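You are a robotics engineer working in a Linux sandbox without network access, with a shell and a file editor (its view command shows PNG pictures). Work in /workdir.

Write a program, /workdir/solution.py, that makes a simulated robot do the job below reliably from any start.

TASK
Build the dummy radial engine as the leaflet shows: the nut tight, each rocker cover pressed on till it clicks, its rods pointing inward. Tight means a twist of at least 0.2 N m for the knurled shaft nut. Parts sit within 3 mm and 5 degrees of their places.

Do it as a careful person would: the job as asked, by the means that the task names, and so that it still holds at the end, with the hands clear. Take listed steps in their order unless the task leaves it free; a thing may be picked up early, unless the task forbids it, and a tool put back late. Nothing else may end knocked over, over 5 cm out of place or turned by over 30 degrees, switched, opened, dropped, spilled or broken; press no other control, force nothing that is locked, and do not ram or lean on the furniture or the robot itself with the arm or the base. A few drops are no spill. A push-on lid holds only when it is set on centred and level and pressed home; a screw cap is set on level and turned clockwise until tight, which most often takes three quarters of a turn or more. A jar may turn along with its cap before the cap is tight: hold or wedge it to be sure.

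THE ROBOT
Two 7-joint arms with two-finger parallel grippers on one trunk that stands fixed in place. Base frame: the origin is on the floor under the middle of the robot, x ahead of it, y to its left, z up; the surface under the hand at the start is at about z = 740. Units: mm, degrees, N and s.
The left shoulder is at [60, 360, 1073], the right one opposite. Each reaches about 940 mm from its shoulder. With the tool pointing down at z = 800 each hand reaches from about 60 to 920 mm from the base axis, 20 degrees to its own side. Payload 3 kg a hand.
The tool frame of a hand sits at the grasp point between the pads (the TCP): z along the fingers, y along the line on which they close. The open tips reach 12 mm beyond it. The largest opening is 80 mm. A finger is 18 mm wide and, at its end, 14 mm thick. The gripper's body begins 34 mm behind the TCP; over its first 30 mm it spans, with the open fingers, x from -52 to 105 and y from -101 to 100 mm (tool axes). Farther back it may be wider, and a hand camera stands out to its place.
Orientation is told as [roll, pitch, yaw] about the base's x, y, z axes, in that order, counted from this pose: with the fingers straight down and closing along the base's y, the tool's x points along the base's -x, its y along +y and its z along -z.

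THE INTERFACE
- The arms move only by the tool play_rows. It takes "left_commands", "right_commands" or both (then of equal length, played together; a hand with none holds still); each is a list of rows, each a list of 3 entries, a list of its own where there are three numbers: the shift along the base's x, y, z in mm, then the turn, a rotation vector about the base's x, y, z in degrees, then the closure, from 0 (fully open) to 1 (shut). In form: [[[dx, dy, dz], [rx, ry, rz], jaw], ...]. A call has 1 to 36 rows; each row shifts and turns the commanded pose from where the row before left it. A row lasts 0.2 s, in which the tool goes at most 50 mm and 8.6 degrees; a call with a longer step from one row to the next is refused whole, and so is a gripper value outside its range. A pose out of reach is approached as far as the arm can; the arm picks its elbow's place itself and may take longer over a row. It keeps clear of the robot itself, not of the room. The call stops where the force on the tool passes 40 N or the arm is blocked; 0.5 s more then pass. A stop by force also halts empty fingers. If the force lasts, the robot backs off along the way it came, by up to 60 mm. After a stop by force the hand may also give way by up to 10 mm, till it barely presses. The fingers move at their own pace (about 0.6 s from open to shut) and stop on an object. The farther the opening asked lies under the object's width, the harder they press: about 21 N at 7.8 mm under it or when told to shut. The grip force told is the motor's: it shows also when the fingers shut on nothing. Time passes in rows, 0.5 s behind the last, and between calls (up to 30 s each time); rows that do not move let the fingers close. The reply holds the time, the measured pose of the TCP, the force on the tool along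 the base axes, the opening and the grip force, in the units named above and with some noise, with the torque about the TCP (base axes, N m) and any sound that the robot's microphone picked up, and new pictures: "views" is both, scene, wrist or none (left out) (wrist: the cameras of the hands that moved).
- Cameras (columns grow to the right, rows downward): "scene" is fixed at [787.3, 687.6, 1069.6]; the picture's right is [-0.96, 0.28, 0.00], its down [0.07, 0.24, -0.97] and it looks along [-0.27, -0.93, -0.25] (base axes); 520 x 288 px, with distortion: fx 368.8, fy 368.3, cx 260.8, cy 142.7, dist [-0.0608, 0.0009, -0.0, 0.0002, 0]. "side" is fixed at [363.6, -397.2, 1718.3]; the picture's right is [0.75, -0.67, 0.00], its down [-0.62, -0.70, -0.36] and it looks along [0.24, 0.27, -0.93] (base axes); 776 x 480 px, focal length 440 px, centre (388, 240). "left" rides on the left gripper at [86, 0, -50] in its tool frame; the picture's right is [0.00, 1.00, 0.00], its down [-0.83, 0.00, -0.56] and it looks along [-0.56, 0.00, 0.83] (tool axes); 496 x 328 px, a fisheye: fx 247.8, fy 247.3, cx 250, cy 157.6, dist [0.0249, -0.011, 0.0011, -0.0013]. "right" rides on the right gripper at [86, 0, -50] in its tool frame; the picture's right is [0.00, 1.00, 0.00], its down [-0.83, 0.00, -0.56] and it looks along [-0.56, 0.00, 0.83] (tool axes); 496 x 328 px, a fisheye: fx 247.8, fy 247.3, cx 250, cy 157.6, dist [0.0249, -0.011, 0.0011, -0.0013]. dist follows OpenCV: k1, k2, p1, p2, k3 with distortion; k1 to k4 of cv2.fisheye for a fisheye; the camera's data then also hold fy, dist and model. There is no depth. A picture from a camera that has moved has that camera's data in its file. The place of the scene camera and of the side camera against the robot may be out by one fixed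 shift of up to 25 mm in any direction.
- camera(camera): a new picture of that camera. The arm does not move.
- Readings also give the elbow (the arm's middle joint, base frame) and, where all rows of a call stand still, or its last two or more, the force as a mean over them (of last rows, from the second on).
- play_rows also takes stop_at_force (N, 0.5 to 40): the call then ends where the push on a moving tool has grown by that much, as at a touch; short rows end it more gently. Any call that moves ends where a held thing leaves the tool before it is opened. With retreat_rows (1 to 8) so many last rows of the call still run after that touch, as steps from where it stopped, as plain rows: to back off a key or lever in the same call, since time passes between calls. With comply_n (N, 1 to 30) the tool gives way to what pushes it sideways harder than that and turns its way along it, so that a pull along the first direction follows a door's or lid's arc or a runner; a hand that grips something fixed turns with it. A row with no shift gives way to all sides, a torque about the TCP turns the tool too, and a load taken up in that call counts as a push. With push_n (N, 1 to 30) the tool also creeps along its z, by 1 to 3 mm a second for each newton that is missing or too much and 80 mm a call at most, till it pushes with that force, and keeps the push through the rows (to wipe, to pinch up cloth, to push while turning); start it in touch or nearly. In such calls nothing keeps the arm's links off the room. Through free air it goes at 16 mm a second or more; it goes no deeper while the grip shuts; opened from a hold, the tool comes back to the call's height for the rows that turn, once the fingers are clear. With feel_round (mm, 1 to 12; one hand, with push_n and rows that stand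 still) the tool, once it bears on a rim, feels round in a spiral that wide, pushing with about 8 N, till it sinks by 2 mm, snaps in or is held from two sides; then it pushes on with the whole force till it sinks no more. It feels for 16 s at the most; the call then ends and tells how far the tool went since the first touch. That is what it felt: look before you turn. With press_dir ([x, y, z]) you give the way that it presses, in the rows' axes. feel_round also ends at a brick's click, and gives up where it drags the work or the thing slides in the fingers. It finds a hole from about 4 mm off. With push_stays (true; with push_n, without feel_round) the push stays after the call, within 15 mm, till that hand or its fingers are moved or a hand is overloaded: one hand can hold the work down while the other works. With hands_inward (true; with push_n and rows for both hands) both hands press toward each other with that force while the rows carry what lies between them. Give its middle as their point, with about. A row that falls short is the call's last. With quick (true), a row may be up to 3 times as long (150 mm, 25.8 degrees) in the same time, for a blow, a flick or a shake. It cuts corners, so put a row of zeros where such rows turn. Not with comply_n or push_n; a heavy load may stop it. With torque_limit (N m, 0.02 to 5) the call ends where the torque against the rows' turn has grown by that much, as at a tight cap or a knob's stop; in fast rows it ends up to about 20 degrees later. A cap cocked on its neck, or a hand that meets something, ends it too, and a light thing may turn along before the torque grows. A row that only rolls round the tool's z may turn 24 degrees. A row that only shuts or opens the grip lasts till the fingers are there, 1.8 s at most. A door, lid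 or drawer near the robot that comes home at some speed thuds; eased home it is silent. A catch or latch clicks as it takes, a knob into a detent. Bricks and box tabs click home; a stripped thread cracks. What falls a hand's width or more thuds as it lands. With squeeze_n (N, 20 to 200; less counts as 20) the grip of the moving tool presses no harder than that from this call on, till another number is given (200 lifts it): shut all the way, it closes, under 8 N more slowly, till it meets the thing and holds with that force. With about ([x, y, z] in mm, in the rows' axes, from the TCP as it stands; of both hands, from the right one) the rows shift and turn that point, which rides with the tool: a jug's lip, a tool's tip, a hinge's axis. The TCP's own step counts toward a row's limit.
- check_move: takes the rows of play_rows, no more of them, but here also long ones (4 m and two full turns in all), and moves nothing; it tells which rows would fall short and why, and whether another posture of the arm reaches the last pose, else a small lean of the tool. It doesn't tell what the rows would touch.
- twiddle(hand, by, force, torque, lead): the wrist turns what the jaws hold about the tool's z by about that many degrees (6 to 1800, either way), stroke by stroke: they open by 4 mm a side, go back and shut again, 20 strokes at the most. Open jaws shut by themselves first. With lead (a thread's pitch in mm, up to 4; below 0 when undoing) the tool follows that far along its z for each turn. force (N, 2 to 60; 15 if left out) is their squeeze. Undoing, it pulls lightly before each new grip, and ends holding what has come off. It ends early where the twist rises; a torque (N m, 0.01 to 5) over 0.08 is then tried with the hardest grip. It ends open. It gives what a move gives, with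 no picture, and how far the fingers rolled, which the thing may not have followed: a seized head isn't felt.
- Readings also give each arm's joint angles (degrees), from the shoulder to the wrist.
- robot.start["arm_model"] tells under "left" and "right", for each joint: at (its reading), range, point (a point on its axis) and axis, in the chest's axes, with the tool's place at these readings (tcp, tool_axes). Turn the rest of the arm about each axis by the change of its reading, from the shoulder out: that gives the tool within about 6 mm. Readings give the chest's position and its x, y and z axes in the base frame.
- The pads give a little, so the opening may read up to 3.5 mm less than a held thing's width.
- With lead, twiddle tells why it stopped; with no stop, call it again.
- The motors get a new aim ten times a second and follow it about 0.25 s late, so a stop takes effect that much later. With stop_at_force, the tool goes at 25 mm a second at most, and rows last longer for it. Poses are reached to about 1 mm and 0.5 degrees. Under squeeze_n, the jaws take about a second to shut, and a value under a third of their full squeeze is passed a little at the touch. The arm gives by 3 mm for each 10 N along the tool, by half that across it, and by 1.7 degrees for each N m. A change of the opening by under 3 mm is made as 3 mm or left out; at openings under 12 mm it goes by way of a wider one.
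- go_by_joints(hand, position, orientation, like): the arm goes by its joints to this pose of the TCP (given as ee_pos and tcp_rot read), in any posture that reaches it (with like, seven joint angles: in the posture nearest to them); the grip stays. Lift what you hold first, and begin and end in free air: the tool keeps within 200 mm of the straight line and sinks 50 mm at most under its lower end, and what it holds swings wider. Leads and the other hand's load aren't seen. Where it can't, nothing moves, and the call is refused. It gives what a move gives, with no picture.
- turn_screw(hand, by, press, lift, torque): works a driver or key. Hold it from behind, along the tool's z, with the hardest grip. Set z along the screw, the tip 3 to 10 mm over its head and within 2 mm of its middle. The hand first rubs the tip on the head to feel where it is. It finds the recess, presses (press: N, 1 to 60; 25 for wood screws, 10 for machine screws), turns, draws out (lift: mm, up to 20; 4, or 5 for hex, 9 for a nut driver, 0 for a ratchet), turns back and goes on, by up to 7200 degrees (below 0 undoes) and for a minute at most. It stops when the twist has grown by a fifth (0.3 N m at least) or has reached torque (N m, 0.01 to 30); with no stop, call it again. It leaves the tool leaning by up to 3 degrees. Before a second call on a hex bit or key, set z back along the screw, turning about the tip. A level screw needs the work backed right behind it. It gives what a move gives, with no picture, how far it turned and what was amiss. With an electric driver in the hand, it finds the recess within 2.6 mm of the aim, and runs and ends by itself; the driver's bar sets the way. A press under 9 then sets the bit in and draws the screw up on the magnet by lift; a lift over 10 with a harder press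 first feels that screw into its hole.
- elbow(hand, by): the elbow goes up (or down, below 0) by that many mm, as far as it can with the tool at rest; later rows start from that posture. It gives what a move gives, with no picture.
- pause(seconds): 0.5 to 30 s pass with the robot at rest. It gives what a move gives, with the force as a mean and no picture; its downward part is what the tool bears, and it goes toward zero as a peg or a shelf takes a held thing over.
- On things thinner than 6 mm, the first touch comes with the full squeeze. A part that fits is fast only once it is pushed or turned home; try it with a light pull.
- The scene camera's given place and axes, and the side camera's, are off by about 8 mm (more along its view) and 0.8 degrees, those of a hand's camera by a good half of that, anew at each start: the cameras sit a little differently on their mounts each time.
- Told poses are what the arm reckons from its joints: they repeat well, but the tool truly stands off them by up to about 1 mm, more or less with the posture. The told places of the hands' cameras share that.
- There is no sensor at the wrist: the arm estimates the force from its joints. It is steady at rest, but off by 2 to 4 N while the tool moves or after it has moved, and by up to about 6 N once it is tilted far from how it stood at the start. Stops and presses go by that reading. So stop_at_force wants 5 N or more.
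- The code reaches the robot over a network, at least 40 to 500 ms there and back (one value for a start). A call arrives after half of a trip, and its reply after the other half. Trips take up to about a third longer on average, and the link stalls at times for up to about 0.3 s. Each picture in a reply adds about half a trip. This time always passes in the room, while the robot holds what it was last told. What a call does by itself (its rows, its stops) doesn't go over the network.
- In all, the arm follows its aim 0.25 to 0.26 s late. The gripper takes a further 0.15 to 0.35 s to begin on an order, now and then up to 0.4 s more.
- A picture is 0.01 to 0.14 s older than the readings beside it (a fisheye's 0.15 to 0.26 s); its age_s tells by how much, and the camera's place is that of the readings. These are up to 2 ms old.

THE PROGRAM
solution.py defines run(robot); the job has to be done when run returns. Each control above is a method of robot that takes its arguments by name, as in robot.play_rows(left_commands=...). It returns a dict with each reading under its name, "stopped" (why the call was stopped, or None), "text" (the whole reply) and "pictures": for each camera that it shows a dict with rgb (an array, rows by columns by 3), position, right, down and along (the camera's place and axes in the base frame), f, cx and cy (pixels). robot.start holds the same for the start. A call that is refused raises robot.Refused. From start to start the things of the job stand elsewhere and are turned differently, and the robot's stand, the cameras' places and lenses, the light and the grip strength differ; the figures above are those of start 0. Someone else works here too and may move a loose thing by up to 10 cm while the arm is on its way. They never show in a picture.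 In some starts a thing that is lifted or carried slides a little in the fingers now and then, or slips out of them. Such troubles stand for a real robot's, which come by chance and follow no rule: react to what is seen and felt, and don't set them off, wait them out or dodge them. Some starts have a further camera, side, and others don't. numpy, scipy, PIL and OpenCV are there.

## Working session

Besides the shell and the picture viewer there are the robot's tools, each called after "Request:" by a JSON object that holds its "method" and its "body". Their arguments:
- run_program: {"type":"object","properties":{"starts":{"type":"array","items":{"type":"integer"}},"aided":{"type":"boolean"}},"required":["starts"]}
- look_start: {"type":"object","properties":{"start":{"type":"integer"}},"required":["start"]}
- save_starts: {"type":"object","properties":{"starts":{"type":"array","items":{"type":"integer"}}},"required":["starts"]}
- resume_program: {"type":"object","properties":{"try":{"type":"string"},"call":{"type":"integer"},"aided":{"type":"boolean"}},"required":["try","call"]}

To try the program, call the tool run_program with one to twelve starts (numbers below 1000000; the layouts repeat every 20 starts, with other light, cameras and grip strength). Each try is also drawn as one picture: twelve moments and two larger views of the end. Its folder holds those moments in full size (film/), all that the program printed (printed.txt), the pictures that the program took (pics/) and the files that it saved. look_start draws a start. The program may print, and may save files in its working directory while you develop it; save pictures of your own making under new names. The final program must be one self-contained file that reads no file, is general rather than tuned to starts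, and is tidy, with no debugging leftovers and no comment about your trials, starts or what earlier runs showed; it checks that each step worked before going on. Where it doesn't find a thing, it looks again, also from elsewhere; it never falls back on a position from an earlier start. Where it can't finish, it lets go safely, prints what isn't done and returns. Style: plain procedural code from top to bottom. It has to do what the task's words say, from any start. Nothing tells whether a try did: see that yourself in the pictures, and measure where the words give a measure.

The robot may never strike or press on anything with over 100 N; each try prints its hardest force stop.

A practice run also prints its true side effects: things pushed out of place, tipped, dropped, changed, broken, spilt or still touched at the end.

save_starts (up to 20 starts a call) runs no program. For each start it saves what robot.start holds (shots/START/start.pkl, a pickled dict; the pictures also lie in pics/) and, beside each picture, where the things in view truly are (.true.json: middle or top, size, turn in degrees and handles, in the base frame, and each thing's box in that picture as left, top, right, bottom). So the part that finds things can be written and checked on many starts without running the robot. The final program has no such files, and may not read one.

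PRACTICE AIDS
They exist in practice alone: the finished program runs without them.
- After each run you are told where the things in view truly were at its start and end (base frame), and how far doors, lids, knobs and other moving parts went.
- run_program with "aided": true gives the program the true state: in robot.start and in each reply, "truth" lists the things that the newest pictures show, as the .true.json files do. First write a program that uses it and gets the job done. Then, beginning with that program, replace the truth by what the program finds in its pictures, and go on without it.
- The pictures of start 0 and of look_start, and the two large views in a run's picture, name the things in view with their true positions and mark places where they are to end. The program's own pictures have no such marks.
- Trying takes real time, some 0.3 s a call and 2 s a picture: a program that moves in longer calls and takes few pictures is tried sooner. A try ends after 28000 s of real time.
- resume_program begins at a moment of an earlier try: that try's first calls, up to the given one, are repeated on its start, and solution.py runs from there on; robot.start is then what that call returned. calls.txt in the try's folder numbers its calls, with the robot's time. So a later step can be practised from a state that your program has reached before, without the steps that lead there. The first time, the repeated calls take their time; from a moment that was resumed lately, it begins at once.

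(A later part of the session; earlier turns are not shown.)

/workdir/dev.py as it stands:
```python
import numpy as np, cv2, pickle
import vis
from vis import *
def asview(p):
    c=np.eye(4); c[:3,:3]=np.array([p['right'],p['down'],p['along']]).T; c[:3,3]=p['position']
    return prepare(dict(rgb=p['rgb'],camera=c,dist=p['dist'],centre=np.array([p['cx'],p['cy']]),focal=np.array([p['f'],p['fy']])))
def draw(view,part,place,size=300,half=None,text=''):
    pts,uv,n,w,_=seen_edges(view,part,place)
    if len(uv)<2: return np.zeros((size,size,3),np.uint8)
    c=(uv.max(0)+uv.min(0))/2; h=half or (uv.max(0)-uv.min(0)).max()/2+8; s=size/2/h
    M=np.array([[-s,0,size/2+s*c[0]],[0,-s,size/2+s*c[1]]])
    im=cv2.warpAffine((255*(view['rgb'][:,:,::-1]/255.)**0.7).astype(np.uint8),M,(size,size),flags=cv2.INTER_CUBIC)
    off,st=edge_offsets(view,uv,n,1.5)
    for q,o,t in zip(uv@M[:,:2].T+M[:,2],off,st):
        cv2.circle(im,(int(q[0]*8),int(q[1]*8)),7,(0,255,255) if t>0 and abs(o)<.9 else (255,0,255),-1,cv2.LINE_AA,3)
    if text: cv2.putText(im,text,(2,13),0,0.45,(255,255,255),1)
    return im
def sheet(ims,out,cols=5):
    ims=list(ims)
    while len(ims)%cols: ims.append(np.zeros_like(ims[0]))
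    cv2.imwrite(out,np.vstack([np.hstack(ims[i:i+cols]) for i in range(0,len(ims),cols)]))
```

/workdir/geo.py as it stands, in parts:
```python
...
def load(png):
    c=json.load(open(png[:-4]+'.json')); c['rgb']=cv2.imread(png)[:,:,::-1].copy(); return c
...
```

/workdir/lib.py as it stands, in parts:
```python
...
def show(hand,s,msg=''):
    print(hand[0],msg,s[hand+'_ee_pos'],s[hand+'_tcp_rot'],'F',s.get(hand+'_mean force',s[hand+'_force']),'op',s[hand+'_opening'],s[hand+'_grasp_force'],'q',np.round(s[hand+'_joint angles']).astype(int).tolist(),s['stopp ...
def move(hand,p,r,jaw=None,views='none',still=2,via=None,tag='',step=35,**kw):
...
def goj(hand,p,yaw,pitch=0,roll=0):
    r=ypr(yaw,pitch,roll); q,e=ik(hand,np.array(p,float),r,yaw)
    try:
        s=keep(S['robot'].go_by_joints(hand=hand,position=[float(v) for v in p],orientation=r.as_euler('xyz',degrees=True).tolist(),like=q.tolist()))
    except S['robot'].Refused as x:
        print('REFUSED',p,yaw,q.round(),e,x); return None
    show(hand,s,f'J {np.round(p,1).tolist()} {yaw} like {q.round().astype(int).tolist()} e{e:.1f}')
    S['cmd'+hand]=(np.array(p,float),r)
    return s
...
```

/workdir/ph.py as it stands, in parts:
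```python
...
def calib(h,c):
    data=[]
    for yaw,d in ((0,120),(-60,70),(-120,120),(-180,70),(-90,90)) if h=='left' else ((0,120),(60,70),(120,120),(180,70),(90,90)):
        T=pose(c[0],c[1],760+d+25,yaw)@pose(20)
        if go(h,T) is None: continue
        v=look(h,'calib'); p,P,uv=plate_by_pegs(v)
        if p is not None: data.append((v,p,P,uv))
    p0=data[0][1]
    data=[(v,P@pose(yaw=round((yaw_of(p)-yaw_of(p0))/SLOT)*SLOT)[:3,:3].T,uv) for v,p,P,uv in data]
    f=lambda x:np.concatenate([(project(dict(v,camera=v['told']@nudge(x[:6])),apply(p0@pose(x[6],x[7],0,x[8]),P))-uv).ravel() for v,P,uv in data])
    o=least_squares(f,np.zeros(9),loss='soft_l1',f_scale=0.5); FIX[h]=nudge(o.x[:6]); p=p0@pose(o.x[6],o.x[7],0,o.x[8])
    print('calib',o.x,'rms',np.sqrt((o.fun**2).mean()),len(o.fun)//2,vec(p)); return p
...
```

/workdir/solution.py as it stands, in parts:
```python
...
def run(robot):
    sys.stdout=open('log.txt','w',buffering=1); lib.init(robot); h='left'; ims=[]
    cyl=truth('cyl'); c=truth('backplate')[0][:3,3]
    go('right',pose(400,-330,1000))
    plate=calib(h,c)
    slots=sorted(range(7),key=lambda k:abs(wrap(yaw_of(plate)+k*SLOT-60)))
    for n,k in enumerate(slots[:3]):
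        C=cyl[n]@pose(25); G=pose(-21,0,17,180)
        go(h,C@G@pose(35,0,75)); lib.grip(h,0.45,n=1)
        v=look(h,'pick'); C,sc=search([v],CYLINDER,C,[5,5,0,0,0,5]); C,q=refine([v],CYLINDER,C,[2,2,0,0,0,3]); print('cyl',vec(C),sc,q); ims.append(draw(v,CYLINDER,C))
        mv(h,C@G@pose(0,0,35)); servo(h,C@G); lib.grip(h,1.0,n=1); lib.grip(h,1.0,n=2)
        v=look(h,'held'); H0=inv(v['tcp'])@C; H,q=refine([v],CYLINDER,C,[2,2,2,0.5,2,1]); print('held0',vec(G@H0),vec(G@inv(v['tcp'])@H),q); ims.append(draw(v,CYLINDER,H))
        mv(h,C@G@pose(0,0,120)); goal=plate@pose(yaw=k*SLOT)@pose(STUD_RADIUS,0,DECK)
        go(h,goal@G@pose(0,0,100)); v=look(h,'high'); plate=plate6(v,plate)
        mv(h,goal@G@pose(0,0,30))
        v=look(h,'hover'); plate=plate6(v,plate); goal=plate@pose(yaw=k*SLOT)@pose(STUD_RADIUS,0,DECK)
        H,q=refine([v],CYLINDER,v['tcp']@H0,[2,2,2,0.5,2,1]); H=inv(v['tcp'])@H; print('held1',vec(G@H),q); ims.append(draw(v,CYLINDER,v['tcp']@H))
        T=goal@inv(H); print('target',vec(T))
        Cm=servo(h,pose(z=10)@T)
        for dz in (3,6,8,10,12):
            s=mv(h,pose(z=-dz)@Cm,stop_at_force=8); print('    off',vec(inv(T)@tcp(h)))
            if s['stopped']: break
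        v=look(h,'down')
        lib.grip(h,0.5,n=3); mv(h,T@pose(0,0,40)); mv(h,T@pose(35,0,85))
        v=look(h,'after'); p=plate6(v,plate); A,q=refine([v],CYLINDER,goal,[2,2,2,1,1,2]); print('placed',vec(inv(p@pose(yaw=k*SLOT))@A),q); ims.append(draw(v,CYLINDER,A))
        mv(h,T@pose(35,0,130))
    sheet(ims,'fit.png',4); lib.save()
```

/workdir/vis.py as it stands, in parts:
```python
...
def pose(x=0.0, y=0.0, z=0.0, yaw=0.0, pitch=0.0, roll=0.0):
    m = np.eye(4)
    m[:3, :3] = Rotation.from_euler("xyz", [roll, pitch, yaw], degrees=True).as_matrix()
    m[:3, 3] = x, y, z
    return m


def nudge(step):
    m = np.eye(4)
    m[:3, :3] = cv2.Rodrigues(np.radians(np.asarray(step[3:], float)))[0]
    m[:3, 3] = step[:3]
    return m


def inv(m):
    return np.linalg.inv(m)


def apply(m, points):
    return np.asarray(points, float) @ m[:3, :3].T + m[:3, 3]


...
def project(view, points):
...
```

```bash
cd /workdir; sed -e 's/ q \[.*\]//' -e 's/like \[[^]]*\]//' runs/008_start19/log.txt | cut -c1-190 | sed -n '10,85p'
```

```text
cyl [397.55  30.06 740.     0.     0.    11.9 ] 0.36069326157124054 0.4593060252747623
l [377.0, 25.7, 792.0]-> [377.2, 25.5, 791.9] [0.1, 0.1, -167.9] F [-1.71, -0.59, -0.56] op 43.9 0.1 None 27.5
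l [377.0, 25.7, 757.0]-> [376.8, 26.0, 757.2] [0.1, 0.1, -168.0] F [-1.4, 0.57, -0.87] op 43.9 0.0 None 29.1
   err [-0.14  0.3  -0.2  -0.1  -0.1  -0.1 ]
l [377.2, 25.5, 756.8]-> [377.4, 25.2, 757.4] [0.1, 0.1, -168.0] F [-1.63, 0.74, -0.61] op 43.9 0.1 None 30.6
   err [ 0.28 -0.61 -0.4  -0.1  -0.1  -0.1 ]
l [376.8, 26.0, 756.4]-> [376.9, 26.0, 756.2] [-0.3, -0.2, -168.5] F [-1.41, 1.18, -1.1] op 43.9 0.1 None 32.0
   err [-0.04  0.28  0.8   0.3   0.2   0.4 ]
l grip [376.9, 26.0, 756.3] [-0.3, -0.2, -168.5] F [-1.47, 1.15, -0.89] op 27.6 35.4 None 33.9
l grip [376.9, 26.0, 756.3] [-0.3, -0.2, -168.5] F [-1.44, 1.15, -0.84] op 27.6 35.3 None 35.1
held0 [ 0.1  -0.22  0.77 -0.3  -0.2   0.4 ] [ 0.07  0.11  0.75  0.22 -0.05  0.96] 0.45084819070942506
l [377.0, 25.7, 877.0]-> [376.6, 25.9, 877.0] [-0.1, -0.1, -168.0] F [-1.8, 0.51, -1.27] op 27.6 35.2 None 38.5
l J [579.5, -23.3, 877.0] -108.44597469220872  e0.0 [579.5, -22.9, 877.6] [0.1, 0.1, -108.6] F [-1.2, -0.2, -0.2] op 27.6 34.9 None 40.7
plate 8 [-11.15  18.     0.18   0.05  -0.03  -0.05] res 0.041356692713725884
l [579.5, -23.3, 807.0]-> [579.2, -23.4, 807.1] [0.1, 0.1, -108.7] F [-1.55, 0.63, -0.81] op 27.6 34.7 None 43.8
plate 5 [-0.3  -0.2   0.33  0.01  0.08  0.16] res 0.30449633455860126
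held1 [ 0.59 -0.22  1.21 -0.38 -0.63  0.37] 0.41324296261935195
target [ 599.76  -27.71  776.57   -0.78   -0.13 -108.71]
l [599.8, -27.7, 786.6]-> [600.0, -27.6, 786.6] [-0.2, -0.5, -108.8] F [-0.97, 0.39, -1.52] op 27.6 35.0 None 46.6
   err [ 0.18 -0.19 -0.04 -0.1  -0.11  0.09]
l [599.8, -27.7, 783.6]-> [599.8, -27.6, 783.7] [-0.2, -0.5, -108.8] F [-1.18, 0.1, -1.94] op 27.6 35.2 None 48.0
    off [-0.04 -0.04  7.14  0.1   0.11 -0.09]
l [599.8, -27.7, 780.6]-> [600.1, -27.9, 783.2] [-0.2, -0.7, -108.8] F [-1.89, 0.61, 2.55] op 27.6 34.9 None 49.4
  SYNC clock: 49.4
    off [ 0.14  0.35  6.64  0.1  -0.09 -0.09]
l [599.8, -27.7, 778.6]-> [600.1, -28.0, 783.1] [-0.1, -0.8, -108.8] F [-3.9, 1.98, 10.52] op 27.6 35.0 stopped in row 3 (left hand): the force on the tool changed by as much as was asked; t
  SYNC clock: 50.8
    off [ 0.23  0.38  6.53  0.2  -0.19 -0.09]
l grip [600.2, -28.0, 783.1] [-0.1, -0.8, -108.8] F [-0.75, -0.53, -2.23] op 39.6 0.1 None 53.8
l [600.1, -27.4, 816.6]-> [600.1, -27.8, 816.3] [-0.4, -0.5, -108.8] F [-2.11, 0.11, -0.3] op 39.6 0.0 None 55.3
l [589.2, -60.1, 861.9]-> [589.5, -60.7, 862.0] [-0.4, -0.5, -108.8] F [-1.7, -0.29, -0.85] op 39.6 0.1 None 57.0
plate 12 [ 9.02 -4.12 -0.36 -0.19 -0.13 -0.14] res 0.07232058439569697
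placed [93.58 -7.54 20.38 -0.81 -1.02  1.23] 0.40664340213732053
l [589.6, -59.8, 906.9]-> [590.2, -59.7, 906.6] [-0.4, -0.5, -108.8] F [-2.47, 0.15, -1.25] op 39.6 0.1 None 59.9
l J [437.7, 79.1, 832.0] -199.0  e0.0 [437.7, 79.0, 831.8] [-0.1, 0.1, 161.0] F [-0.7, -0.1, -1.3] op 39.6 0.1 None 63.1
l grip [437.7, 78.8, 832.1] [-0.1, 0.1, 161.0] F [-0.61, 0.15, -1.28] op 43.4 0.0 None 64.6
cyl [491.24  64.76 740.     0.     0.   -11.33] 0.3684372341294104 0.5287425816941197
l [470.7, 68.9, 792.0]-> [470.9, 69.4, 791.7] [0.0, 0.0, 168.6] F [-0.66, 0.11, -0.82] op 43.4 0.1 None 67.5
l [470.7, 68.9, 757.0]-> [471.1, 69.4, 756.9] [0.0, 0.0, 168.6] F [-1.14, 0.86, -1.1] op 43.4 0.0 None 69.2
   err [0.34 0.59 0.1  0.   0.   0.07]
l [470.2, 68.4, 757.1]-> [470.2, 68.7, 756.8] [0.0, 0.0, 168.6] F [-1.8, 1.5, -1.39] op 43.4 0.1 None 70.7
   err [-0.41 -0.27  0.2   0.    0.    0.07]
l [470.7, 68.6, 757.3]-> [470.1, 68.6, 756.7] [0.0, 0.0, 168.6] F [-1.76, 1.52, -1.4] op 43.4 0.1 None 72.2
   err [-0.49 -0.39  0.3   0.    0.    0.07]
l grip [470.2, 68.7, 756.7] [0.0, 0.0, 168.9] F [-1.73, 1.41, -1.35] op 27.6 35.2 None 74.1
l grip [470.2, 68.7, 756.7] [0.0, 0.0, 168.9] F [-1.75, 1.4, -1.34] op 27.6 34.7 None 75.3
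held0 [ 0.41  0.19  0.3   0.    0.   -0.23] [ 1.28  0.21  0.92 -0.52 -0.51 -0.35] 0.3649341779641326
l [470.7, 68.9, 877.0]-> [470.4, 69.3, 877.2] [0.0, 0.0, 168.9] F [-1.59, -0.09, -1.35] op 27.6 34.9 None 78.6
l J [641.1, -67.2, 877.6] -159.7682547967023  e0.0 [640.9, -67.2, 877.7] [-0.1, -0.2, -160.0] F [-0.5, 1.2, -2.0] op 27.6 34.9 None 81.3
plate 6 [21.7   5.53 -0.57 -0.09  0.01 -0.09] res 0.049746278696477006
l [641.2, -67.2, 807.6]-> [641.0, -67.3, 807.4] [-0.1, -0.1, -160.0] F [-1.24, -0.42, -2.28] op 27.6 35.3 None 84.5
no plate
held1 [ 1.61  0.48  0.98  0.01 -0.47  0.33] 0.347872496160866
target [ 628.98  -87.64  776.18   -0.6    -0.04 -160.19]
l [629.0, -87.6, 786.2]-> [628.2, -87.9, 786.2] [0.0, -0.3, -160.4] F [-1.05, -0.2, -2.47] op 27.6 35.3 None 87.2
   err [-0.82  0.02 -0.02 -0.04 -0.12  0.21]
l [629.8, -87.4, 786.2]-> [629.5, -87.7, 786.3] [0.0, -0.3, -159.9] F [-2.12, 0.25, -1.66] op 27.6 34.9 None 88.7
   err [ 0.47 -0.23 -0.12 -0.05 -0.12 -0.29]
l [629.2, -87.3, 786.0]-> [629.1, -86.8, 786.3] [0.2, -0.8, -160.4] F [-1.43, 0.09, -1.42] op 27.6 35.1 None 90.2
   err [ 0.4   0.75 -0.13 -0.24  0.38  0.21]
l [629.1, -88.2, 782.9]-> [629.4, -88.3, 784.0] [-0.4, -0.4, -160.4] F [-0.97, -0.72, 2.03] op 27.6 34.9 None 91.6
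    off [-0.12  0.75  7.82 -0.36  0.02 -0.21]
l [629.1, -88.2, 779.9]-> [629.7, -88.7, 783.9] [-0.3, 0.0, -159.9] F [-1.99, -0.15, 7.08] op 27.6 34.9 None 93.1
  SYNC clock: 93.1
    off [-0.26  1.23  7.73 -0.25  0.42  0.29]
l [629.1, -88.2, 777.9]-> [629.6, -88.6, 784.0] [-0.3, 0.1, -159.8] F [-2.0, 0.5, 0.0] op 27.6 34.6 stopped in row 2 (left hand): the force on the tool changed by as much as was asked; the c
  SYNC clock: 94.4
    off [-0.2   1.1   7.82 -0.25  0.52  0.39]
l grip [629.7, -88.7, 784.0] [-0.3, 0.0, -159.8] F [-1.69, 0.5, -0.84] op 39.6 0.1 None 97.5
l [629.3, -87.6, 816.2]-> [629.4, -87.4, 815.9] [-0.1, -0.4, -160.3] F [-1.55, 0.93, -0.6] op 39.6 0.0 None 98.9
l [596.7, -99.4, 861.4]-> [597.0, -99.5, 861.2] [-0.1, -0.4, -160.3] F [-1.08, 0.02, -0.58] op 39.6 0.1 None 100.5
plate 10 [ -0.36 -13.53  -0.11  -0.08   0.05  -0.07] res 0.059667057265908596
placed [ 91.96 -12.98  19.08  -0.36   0.42   0.11] 0.412671103331963
l [597.0, -99.3, 906.4]-> [597.7, -99.1, 906.1] [-0.1, -0.4, -160.3] F [-2.23, -0.19, -1.89] op 39.6 0.1 None 103.5
l J [361.1, 137.2, 832.0] -184.0  e0.0 [361.1, 137.3, 832.4] [0.0, 0.1, 176.1] F [-2.4, 0.1, -0.6] op 39.6 0.1 None 106.6
l grip [361.2, 137.1, 832.3] [0.0, 0.0, 176.2] F [-2.25, 0.11, -0.54] op 43.4 0.0 None 107.9
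```

View /workdir/runs/008_start19/fit.png

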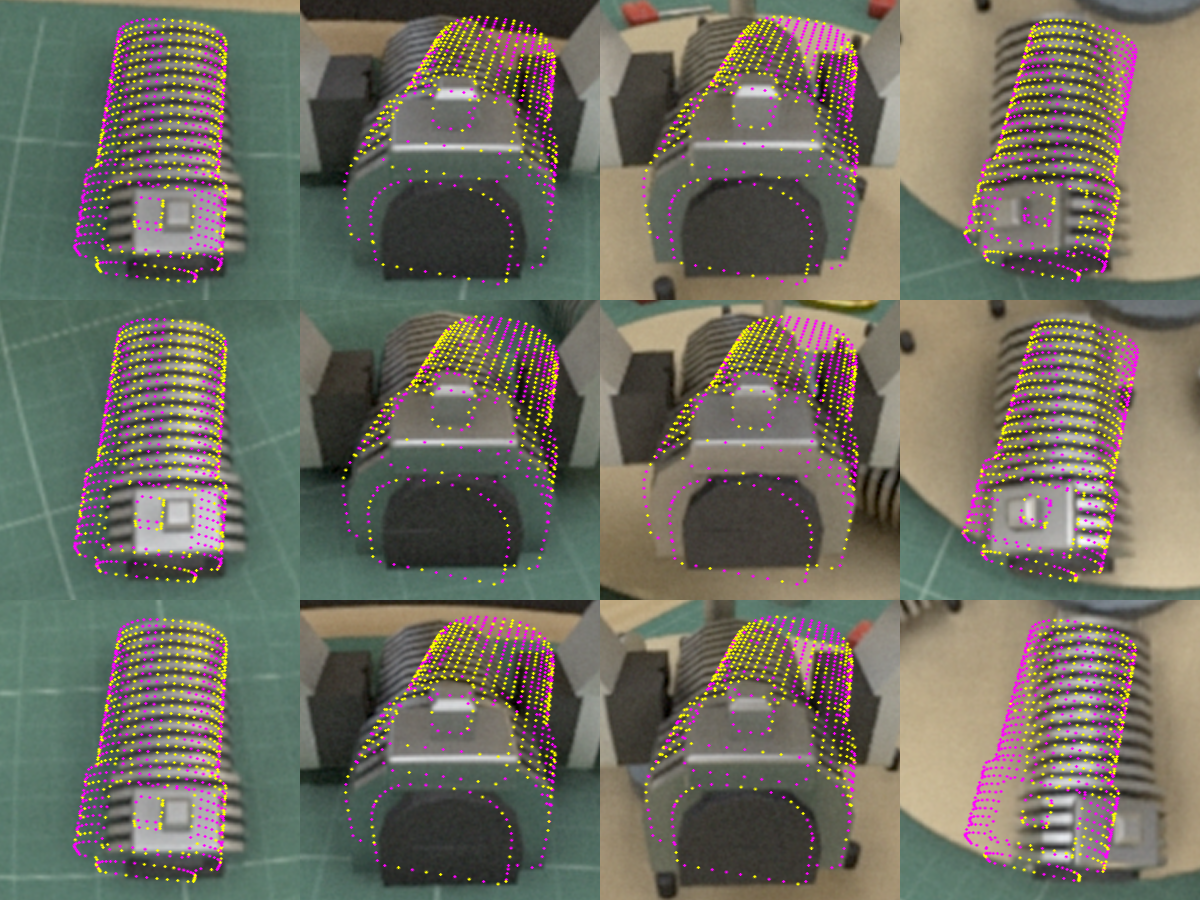

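```bash
cd /workdir; sed -e 's/ q \[.*\]//' runs/008_start19/log.txt | cut -c1-190 | sed -n '1,9p'
```

```text
r J [400.0, -330.0, 1000.0] 0.0 like [5, -32, 0, 161, 0, 51, 5] e0.0 [399.9, -330.6, 999.3] [0.1, 0.0, 0.1] F [2.1, -0.1, 1.5] op 79.9 0.1 None 1.3
l J [577.0, -86.0, 905.0] 0.0 like [41, 34, 0, 95, 0, 51, 41] e0.0 [577.1, -86.4, 905.2] [0.0, 0.2, 0.2] F [-1.8, -0.3, -1.4] op 79.9 0.1 None 3.3
l J [567.0, -103.3, 855.0] -60.0 like [42, 39, 0, 94, 0, 47, -18] e0.0 [566.5, -103.3, 854.9] [-0.1, 0.0, -60.2] F [-0.5, 0.9, -0.2] op 79.9 0.1 None 6.9
l J [547.0, -103.3, 905.0] -119.99999999999997 like [44, 32, 0, 98, 0, 50, -76] e0.0 [546.6, -103.3, 905.3] [0.1, -0.1, -120.0] F [-1.8, 1.1, -0.6] op 79.9 0.0 None 10.6
l J [537.0, -86.0, 855.0] -179.99999999999997 like [43, 34, 0, 104, 0, 43, -137] e0.0 [537.1, -86.4, 855.4] [0.1, 0.0, 179.9] F [-1.2, 0.0, -0.2] op 79.9 0.0 None 14.3
l J [557.0, -106.0, 875.0] -90.0 like [43, 36, 0, 96, 0, 48, -47] e0.0 [557.2, -106.6, 875.1] [-0.2, -0.1, -90.0] F [-0.6, 0.6, -0.9] op 79.9 0.1 None 18.8
calib [-12.58   0.26   5.39  -0.     7.73 -11.34  -1.76  -2.65  13.69] rms 0.13412466160494615 63 [ 558.67  -85.87  740.     -0.     -0.   -134.16]
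l J [341.1, 22.8, 832.0] -176.0 like [50, 10, 0, 149, 0, 21, -126] e0.0 [341.2, 23.3, 831.7] [-0.1, 0.0, -176.1] F [-2.0, 0.1, 1.3] op 79.9 0.0 None 23.1
l grip [341.3, 23.1, 831.8] [-0.2, -0.1, -176.0] F [-1.85, 0.04, 1.25] op 43.9 0.1 None 24.5
```

```bash
cd /workdir; python3 - <<'E'
s=open('ph.py').read()
s=s.replace('''    for yaw,d in ((0,120),(-60,70),(-120,120),(-180,70),(-90,90)) if h=='left' else ((0,120),(60,70),(120,120),(180,70),(90,90)):
        T=pose(c[0],c[1],760+d+25,yaw)@pose(20)''','''    sg=-1 if h=='left' else 1
    for yaw,d,x,y in ((0,120,-10,70),(0,70,20,-70),(90,110,10,60),(180,70,20,-60),(180,120,-10,60),(90,70,30,-50)):
        T=pose(c[0],c[1],760+d+25,yaw*sg)@pose(x,y)''')
s=s.replace("-uv).ravel() for v,P,uv in data])","-uv).ravel() for v,P,uv in data]+[x[:6]/[10,10,10,1,1,1]])")
open('ph.py','w').write(s)
s=open('lib.py').read()
s=s.replace("""'q',np.round(s[hand+'_joint angles']).astype(int).tolist(),s['stopped'],s['clock'])""","""(s['stopped'] or '')[:90],s['clock'])""").replace(" like {q.round().astype(int).tolist()} e{e:.1f}","").replace("{yaw}","{yaw:.0f}")
open('lib.py','w').write(s)
E
sed -i 's/servo(h,C@G);/mv(h,C@G);/' solution.py
```

```text
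(no output)
```

Request:
{"method": "run_program", "body": {"starts": [19], "aided": true}}

```text
start 19: the program ran to its end; ended at 147 s after 87 calls; force stops 0; side effects: none; picture: runs/009_start19/film.png
truly, at the start (base frame, mm): engine backplate middle [557.0, -86.0, 787.0], turned -84.0 degrees; finned cylinder middle [372.0, 25.0, 755.0], turned 4.0 degrees; finned cylinder middle [467.0, 69.0, 755.0], turned -19.0 degrees; finned cylinder middle [392.0, 135.0, 755.0], turned -4.0 degrees; finned cylinder middle [513.0, 131.0, 755.0], turned 7.0 degrees; finned cylinder middle [401.0, 197.0, 755.0], turned 8.0 degrees; finned cylinder middle [508.0, 237.0, 755.0], turned 27.0 degrees; finned cylinder middle [477.0, 307.0, 755.0], turned 1.0 degrees; crankcase front middle [635.0, 107.0, 754.0], turned 33.0 degrees; ignition ring middle [374.0, -94.0, 744.0], turned -55.0 degrees; gear housing middle [620.0, 266.0, 752.0], turned -169.0 degrees; rocker cover middle [402.0, -205.0, 746.0], turned -37.0 degrees; rocker cover middle [547.0, -237.0, 746.0], turned 5.0 degrees; rocker cover middle [361.0, -286.0, 746.0], turned 10.0 degrees; rocker cover middle [458.0, -275.0, 746.0], turned -32.0 degrees; rocker cover middle [412.0, -344.0, 746.0], turned 8.0 degrees
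truly, at the end (base frame, mm): engine backplate middle [557.0, -86.0, 787.0], turned -84.0 degrees; finned cylinder middle [591.0, -33.0, 775.0], turned 58.0 degrees; finned cylinder middle [537.0, -27.0, 775.0], turned 109.0 degrees; finned cylinder middle [620.0, -80.0, 775.0], turned 6.0 degrees; finned cylinder middle [513.0, 131.0, 755.0], turned 7.0 degrees; finned cylinder middle [401.0, 197.0, 755.0], turned 8.0 degrees; finned cylinder middle [508.0, 237.0, 755.0], turned 27.0 degrees; finned cylinder middle [477.0, 307.0, 755.0], turned 1.0 degrees; crankcase front middle [635.0, 107.0, 754.0], turned 33.0 degrees; ignition ring middle [374.0, -94.0, 744.0], turned -55.0 degrees; gear housing middle [620.0, 266.0, 752.0], turned -169.0 degrees; rocker cover middle [402.0, -205.0, 746.0], turned -37.0 degrees; rocker cover middle [547.0, -237.0, 746.0], turned 5.0 degrees; rocker cover middle [361.0, -286.0, 746.0], turned 10.0 degrees; rocker cover middle [458.0, -275.0, 746.0], turned -32.0 degrees; rocker cover middle [412.0, -344.0, 746.0], turned 8.0 degrees
```

```bash
cd /workdir; grep -v -e ' J ' -e grip -e SYNC runs/009_start19/log.txt | cut -c1-150
```

```text
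calib [ 3.1  -0.56  4.65  0.02 -0.13  0.28  1.84 -4.04 -0.31] rms 0.15093100982896482 80 [558.82 -86.05 740.     0.     0.   160.4 ]
cyl [397.52  26.89 740.     0.     0.     4.33] 0.7023557666884851 0.6979318980485962
l [376.6, 25.3, 792.0]-> [376.5, 25.1, 792.1] [0.1, 0.1, -175.8] F [-1.0, 0.71, -1.29] op 43.9 0.0  31.8
l [376.6, 25.3, 757.0]-> [376.6, 25.7, 756.7] [0.1, 0.1, -175.8] F [-1.13, -0.1, -1.19] op 43.9 0.0  33.5
held0 [-0.08 -0.31  0.26  0.1   0.1   0.13] [ 0.76 -0.68  0.79 -0.01  0.05 -0.34] 0.7064718351715745
l [376.6, 25.3, 877.0]-> [376.2, 25.8, 877.2] [0.1, 0.1, -175.8] F [-1.88, 1.34, -1.7] op 27.6 35.2  39.7
plate 9 [ 0.03  0.14  0.05 -0.01  0.01 -0.06] res 0.032022815439458126
l [594.2, -30.4, 807.0]-> [594.2, -30.6, 807.3] [0.0, -0.1, -122.7] F [-1.86, -0.3, -1.93] op 27.4 34.4  45.1
plate 5 [-0.08 -0.1  -0.04  0.08 -0.06  0.08] res 0.3076634415454663
held1 [ 1.93 -0.14  1.16  1.14 -0.62  0.39] 0.4327927141734851
target [ 592.86  -31.54  776.01   -0.1    -1.59 -122.82]
l [592.9, -31.5, 786.0]-> [592.5, -31.4, 786.6] [1.0, -0.3, -122.7] F [-1.39, -0.27, -0.2] op 27.4 35.4  47.9
   err [-0.08  0.36 -0.59  0.1  -0.39 -0.13]
l [593.2, -31.7, 785.4]-> [593.6, -31.0, 786.2] [1.2, -0.9, -122.6] F [-1.18, 1.69, 1.64] op 27.4 35.2  49.4
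   err [ 0.85 -0.34 -0.19 -0.1   0.2  -0.24]
l [592.5, -32.2, 785.2]-> [593.3, -31.1, 786.3] [1.2, -0.8, -123.0] F [-0.96, 1.52, 2.36] op 27.4 34.9  50.8
   err [ 0.61 -0.14 -0.29 -0.09  0.11  0.16]
l [592.0, -32.7, 781.9]-> [593.2, -31.1, 786.2] [1.3, -0.8, -123.0] F [-1.24, 4.01, 7.83] op 27.4 35.0  52.2
    off [-0.43  0.25 10.19  0.19 -0.11 -0.16]
l [592.0, -32.7, 778.9]-> [593.3, -31.1, 786.2] [1.0, -0.6, -122.9] F [-1.0, 0.3, -0.5] op 27.4 35.2 stopped in row 2 (left hand): the force on the to
    off [-0.49  0.33 10.19 -0.1   0.09 -0.07]
l [592.5, -30.7, 816.0]-> [592.9, -30.6, 815.9] [1.4, -0.8, -122.8] F [-1.62, -0.23, -0.9] op 40.3 0.1  58.2
l [573.1, -59.2, 861.4]-> [573.5, -59.3, 861.0] [1.4, -0.8, -122.8] F [-2.52, -0.01, -0.9] op 40.3 0.1  59.8
plate 12 [ 0.14 -0.12  0.05 -0.12  0.1  -0.09] res 0.06601724755130789
placed [86.67  0.72 18.22  1.36  0.44  0.67] 0.709751562437289
l [572.6, -58.3, 906.4]-> [572.7, -57.9, 906.2] [1.4, -0.8, -122.8] F [-2.47, 0.0, -0.84] op 40.3 0.0  62.7
cyl [490.38  61.9  740.     0.     0.   -18.62] 0.7233208298044154 0.7488995061655124
l [470.5, 68.6, 792.0]-> [470.7, 68.8, 791.7] [0.0, 0.0, 161.4] F [-1.57, 0.17, -1.31] op 44.4 0.0  70.4
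l [470.5, 68.6, 757.0]-> [470.2, 69.0, 756.7] [0.0, 0.0, 161.4] F [-1.3, -0.08, -0.44] op 44.4 0.0  72.0
held0 [ 0.39 -0.29  0.2   0.    0.   -0.02] [ 0.36 -0.05  0.23  0.45  0.45  0.17] 0.6408682810863437
l [470.5, 68.6, 877.0]-> [470.0, 68.8, 876.7] [0.0, 0.0, 161.4] F [-1.85, 0.32, -0.54] op 27.6 34.9  78.1
plate 7 [-0.18 -0.08  0.09 -0.08  0.06 -0.02] res 0.04907568285925176
l [537.5, -23.7, 807.0]-> [537.5, -23.4, 807.1] [0.0, -0.1, -70.9] F [-1.99, -0.07, -0.99] op 27.6 35.5  85.3
plate 5 [ 0.11  0.03  0.35 -0.06  0.08 -0.08] res 0.3037310398772121
held1 [-0.65 -0.99 -0.05 -0.47 -0.44 -0.16] 0.5539270058226702
target [536.51 -23.18 777.66  -0.58  -0.16 -70.95]
l [536.5, -23.2, 787.7]-> [536.7, -23.2, 787.6] [-0.5, -0.3, -70.9] F [-1.19, -0.55, -1.73] op 27.6 35.1  88.0
   err [-0.08 -0.17  0.06  0.14 -0.14 -0.05]
l [536.5, -23.2, 784.7]-> [536.8, -23.5, 784.9] [-0.5, -0.3, -70.9] F [-1.12, 0.32, -0.7] op 27.6 35.0  89.5
    off [ 0.45  0.12  7.24 -0.14  0.14  0.05]
l [536.5, -23.2, 781.7]-> [536.9, -23.3, 782.2] [-0.5, -0.3, -70.9] F [-2.33, -0.09, -0.15] op 27.6 35.1  90.9
    off [ 0.27  0.3   4.54 -0.14  0.14  0.05]
l [536.5, -23.2, 779.7]-> [536.8, -23.2, 780.0] [-0.5, -0.3, -70.9] F [-1.92, 0.15, -0.99] op 27.6 35.4  92.4
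    off [ 0.13  0.25  2.34 -0.14  0.14  0.05]
l [536.5, -23.2, 777.7]-> [536.6, -23.3, 777.9] [-0.5, -0.3, -70.9] F [-1.64, -0.21, -0.32] op 27.6 35.3  93.8
    off [ 0.14  0.04  0.24 -0.14  0.14  0.05]
l [536.5, -23.2, 775.7]-> [536.8, -23.3, 777.0] [-0.4, -0.2, -70.9] F [-1.91, 0.19, 2.07] op 27.6 34.9  95.3
    off [ 0.2   0.24 -0.66 -0.04  0.24  0.05]
l [536.7, -22.8, 817.7]-> [536.3, -22.9, 818.1] [-0.3, -0.4, -70.9] F [-1.97, -0.05, -1.17] op 39.6 0.0  100.2
l [548.2, -55.5, 862.9]-> [547.8, -55.2, 863.1] [-0.3, -0.4, -70.9] F [-1.35, -0.25, -0.68] op 39.6 0.1  101.8
plate 10 [ 0.06  0.17 -0.33  0.12 -0.07  0.02] res 0.04041968958977407
placed [86.25 -0.61 18.07 -1.4   0.27  0.39] 0.7433335654847537
l [548.4, -55.1, 907.9]-> [548.5, -55.0, 908.1] [-0.3, -0.4, -70.9] F [-1.34, 0.37, -1.65] op 39.6 0.0  104.7
cyl [416.83 133.43 740.     0.     0.    -4.29] 0.7183507357544912 0.67639106287336
l [395.9, 135.0, 792.0]-> [395.6, 135.2, 791.9] [0.1, 0.1, 175.6] F [-0.91, 0.21, -1.31] op 43.7 0.1  113.0
l [395.9, 135.0, 757.0]-> [395.9, 134.9, 756.9] [0.1, 0.1, 175.6] F [-1.6, -0.1, -1.36] op 43.7 0.0  114.6
held0 [-0.05  0.17  0.06  0.1   0.1   0.11] [-0.39 -0.03 -0.1   0.07  0.33  0.2 ] 0.6433672633295873
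l [395.9, 135.0, 877.0]-> [395.8, 135.0, 877.5] [0.1, 0.1, 175.6] F [-1.73, 0.45, -1.27] op 27.6 35.4  121.1
plate 6 [ 0.14 -0.06 -0.51  0.04 -0.08  0.12] res 0.059167903574919
l [624.5, -79.2, 807.6]-> [624.2, -79.3, 807.4] [-0.2, 0.2, -173.8] F [-1.82, -0.46, -1.5] op 27.6 34.9  127.0
plate 4 [ 0.74  1.07 -0.88  0.13  0.09  0.13] res 0.5097811770767819
held1 [-0.32 -0.27 -0.06 -0.33  0.17  0.26] 0.6081881458109983
target [ 623.58  -79.15  776.11    0.31    0.31 -173.99]
l [623.6, -79.1, 786.1]-> [623.6, -79.3, 786.0] [-0.2, 0.2, -173.8] F [-1.67, -0.08, -0.34] op 27.6 35.6  129.7
   err [-0.   -0.15  0.11  0.01  0.02 -0.19]
l [623.6, -79.1, 783.1]-> [623.7, -78.8, 783.2] [-0.2, 0.2, -173.8] F [-1.97, 0.04, -0.88] op 27.6 35.3  131.1
    off [-0.18 -0.36  7.09 -0.01 -0.02  0.19]
l [623.6, -79.1, 780.1]-> [623.8, -79.0, 779.5] [-0.2, 0.2, -173.8] F [-1.01, 1.27, -1.44] op 27.6 35.3  132.6
    off [-0.24 -0.13  3.39 -0.01 -0.02  0.19]
l [623.6, -79.1, 778.1]-> [623.8, -79.4, 778.3] [-0.2, 0.2, -173.8] F [-1.98, 0.88, -1.76] op 27.6 34.9  134.0
    off [-0.2   0.27  2.19 -0.01 -0.02  0.19]
l [623.6, -79.1, 776.1]-> [623.9, -79.3, 777.1] [-0.1, 0.2, -173.8] F [-1.96, 0.79, 0.23] op 27.6 35.3  135.4
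    off [-0.3   0.18  0.99  0.09 -0.02  0.19]
l [623.6, -79.1, 774.1]-> [624.0, -79.3, 777.1] [0.0, 0.2, -173.9] F [-3.28, 1.91, 4.69] op 27.6 35.1  136.9
    off [-0.4   0.19  0.99  0.19 -0.02  0.09]
l [623.4, -79.3, 816.1]-> [623.2, -79.4, 813.3] [-0.2, 0.2, -173.8] F [-1.38, 0.74, -0.44] op 39.6 0.0  142.0
l [588.5, -83.1, 861.0]-> [588.2, -83.1, 860.9] [-0.3, 0.1, -174.3] F [-2.24, 0.34, -0.3] op 39.6 0.1  143.6
plate 8 [-0.94 -0.88  0.95 -0.14 -0.07 -0.3 ] res 0.06887798205985618
placed [85.83 -0.28 18.06 -1.57  0.15  0.48] 0.7858033811250638
l [588.3, -83.3, 906.0]-> [588.2, -82.7, 905.6] [-0.3, 0.1, -174.3] F [-1.59, -0.72, -0.75] op 39.6 0.1  146.5
```

View /workdir/runs/009_start19/fit.png

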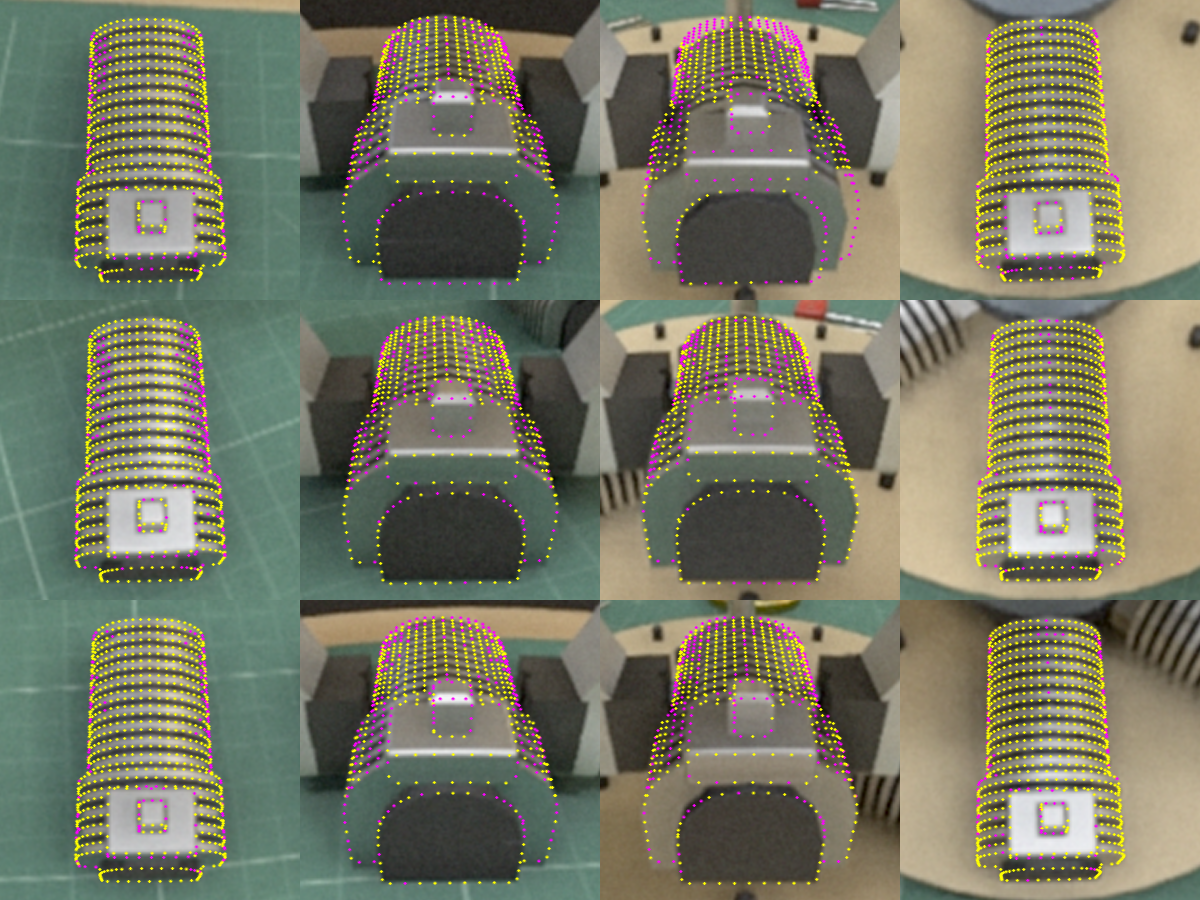

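```bash
cd /workdir
cat > tmp1.py <<'E'
from dev import *
P=pickle.load(open('runs/009_start19/pics.pkl','rb')); print([(i,p['tag']) for i,p in enumerate(P)])
FIX=nudge([3.1,-0.56,4.65,0.02,-0.13,0.28])
def V(i):
    v=asview(P[i]); v['camera']=v['camera']@FIX; r=P[i]['rpy']; v['tcp']=pose(*P[i]['ee'],r[2],r[1],r[0]); return v
def plane(v,F,o,u,w,ur,vr,s=8):
    U,W=np.meshgrid(np.arange(ur[0],ur[1],1/s),np.arange(vr[1],vr[0],-1/s))
    uv=project(v,apply(F,np.array(o)+U[...,None]*np.array(u)+W[...,None]*np.array(w))).astype(np.float32)
    im=cv2.remap(v['rgb'],uv[...,0],uv[...,1],cv2.INTER_LANCZOS4)[:,:,::-1]; im=np.ascontiguousarray((255*(im/255.)**0.6).astype(np.uint8))
    for a in range(int(np.ceil(ur[0]/2))*2,int(ur[1]),2):
        for b in range(int(np.ceil(vr[0]/2))*2,int(vr[1]),2):
            cv2.circle(im,(int((a-ur[0])*s),int((vr[1]-b)*s)),2 if a%10==0 and b%10==0 else 1 if a%10==0 or b%10==0 else 0,(0,255,255),-1)
    return im
if __name__=='__main__':
  v=V(15); F=v['tcp']@inv(pose(-21,0,17,180))
  a=[plane(v,F,[9,0,0],[0,1,0],[0,0,1],(-20,20),(-4,34),19),plane(v,F,[6,0,0],[0,1,0],[0,0,1],(-20,20),(-4,34),19)]
  v=V(14); T=v['tcp']
  b=[plane(v,T,[-9,0,0],[0,1,0],[0,0,1],(-80,80),(-25,55),9.5)]
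  cv2.imwrite('v/m1.png',np.vstack([np.hstack(a)[:,:1520],b[0][:,:1520]]))
E
python3 tmp1.py
```

```text
[(0, 'calib'), (1, 'calib'), (2, 'calib'), (3, 'calib'), (4, 'calib'), (5, 'calib'), (6, 'pick'), (7, 'held'), (8, 'high'), (9, 'hover'), (10, 'down'), (11, 'after'), (12, 'pick'), (13, 'held'), (14, 'high'), (15, 'hover'), (16, 'down'), (17, 'after'), (18, 'pick'), (19, 'held'), (20, 'high'), (21, 'hover'), (22, 'down'), (23, 'after')]
```

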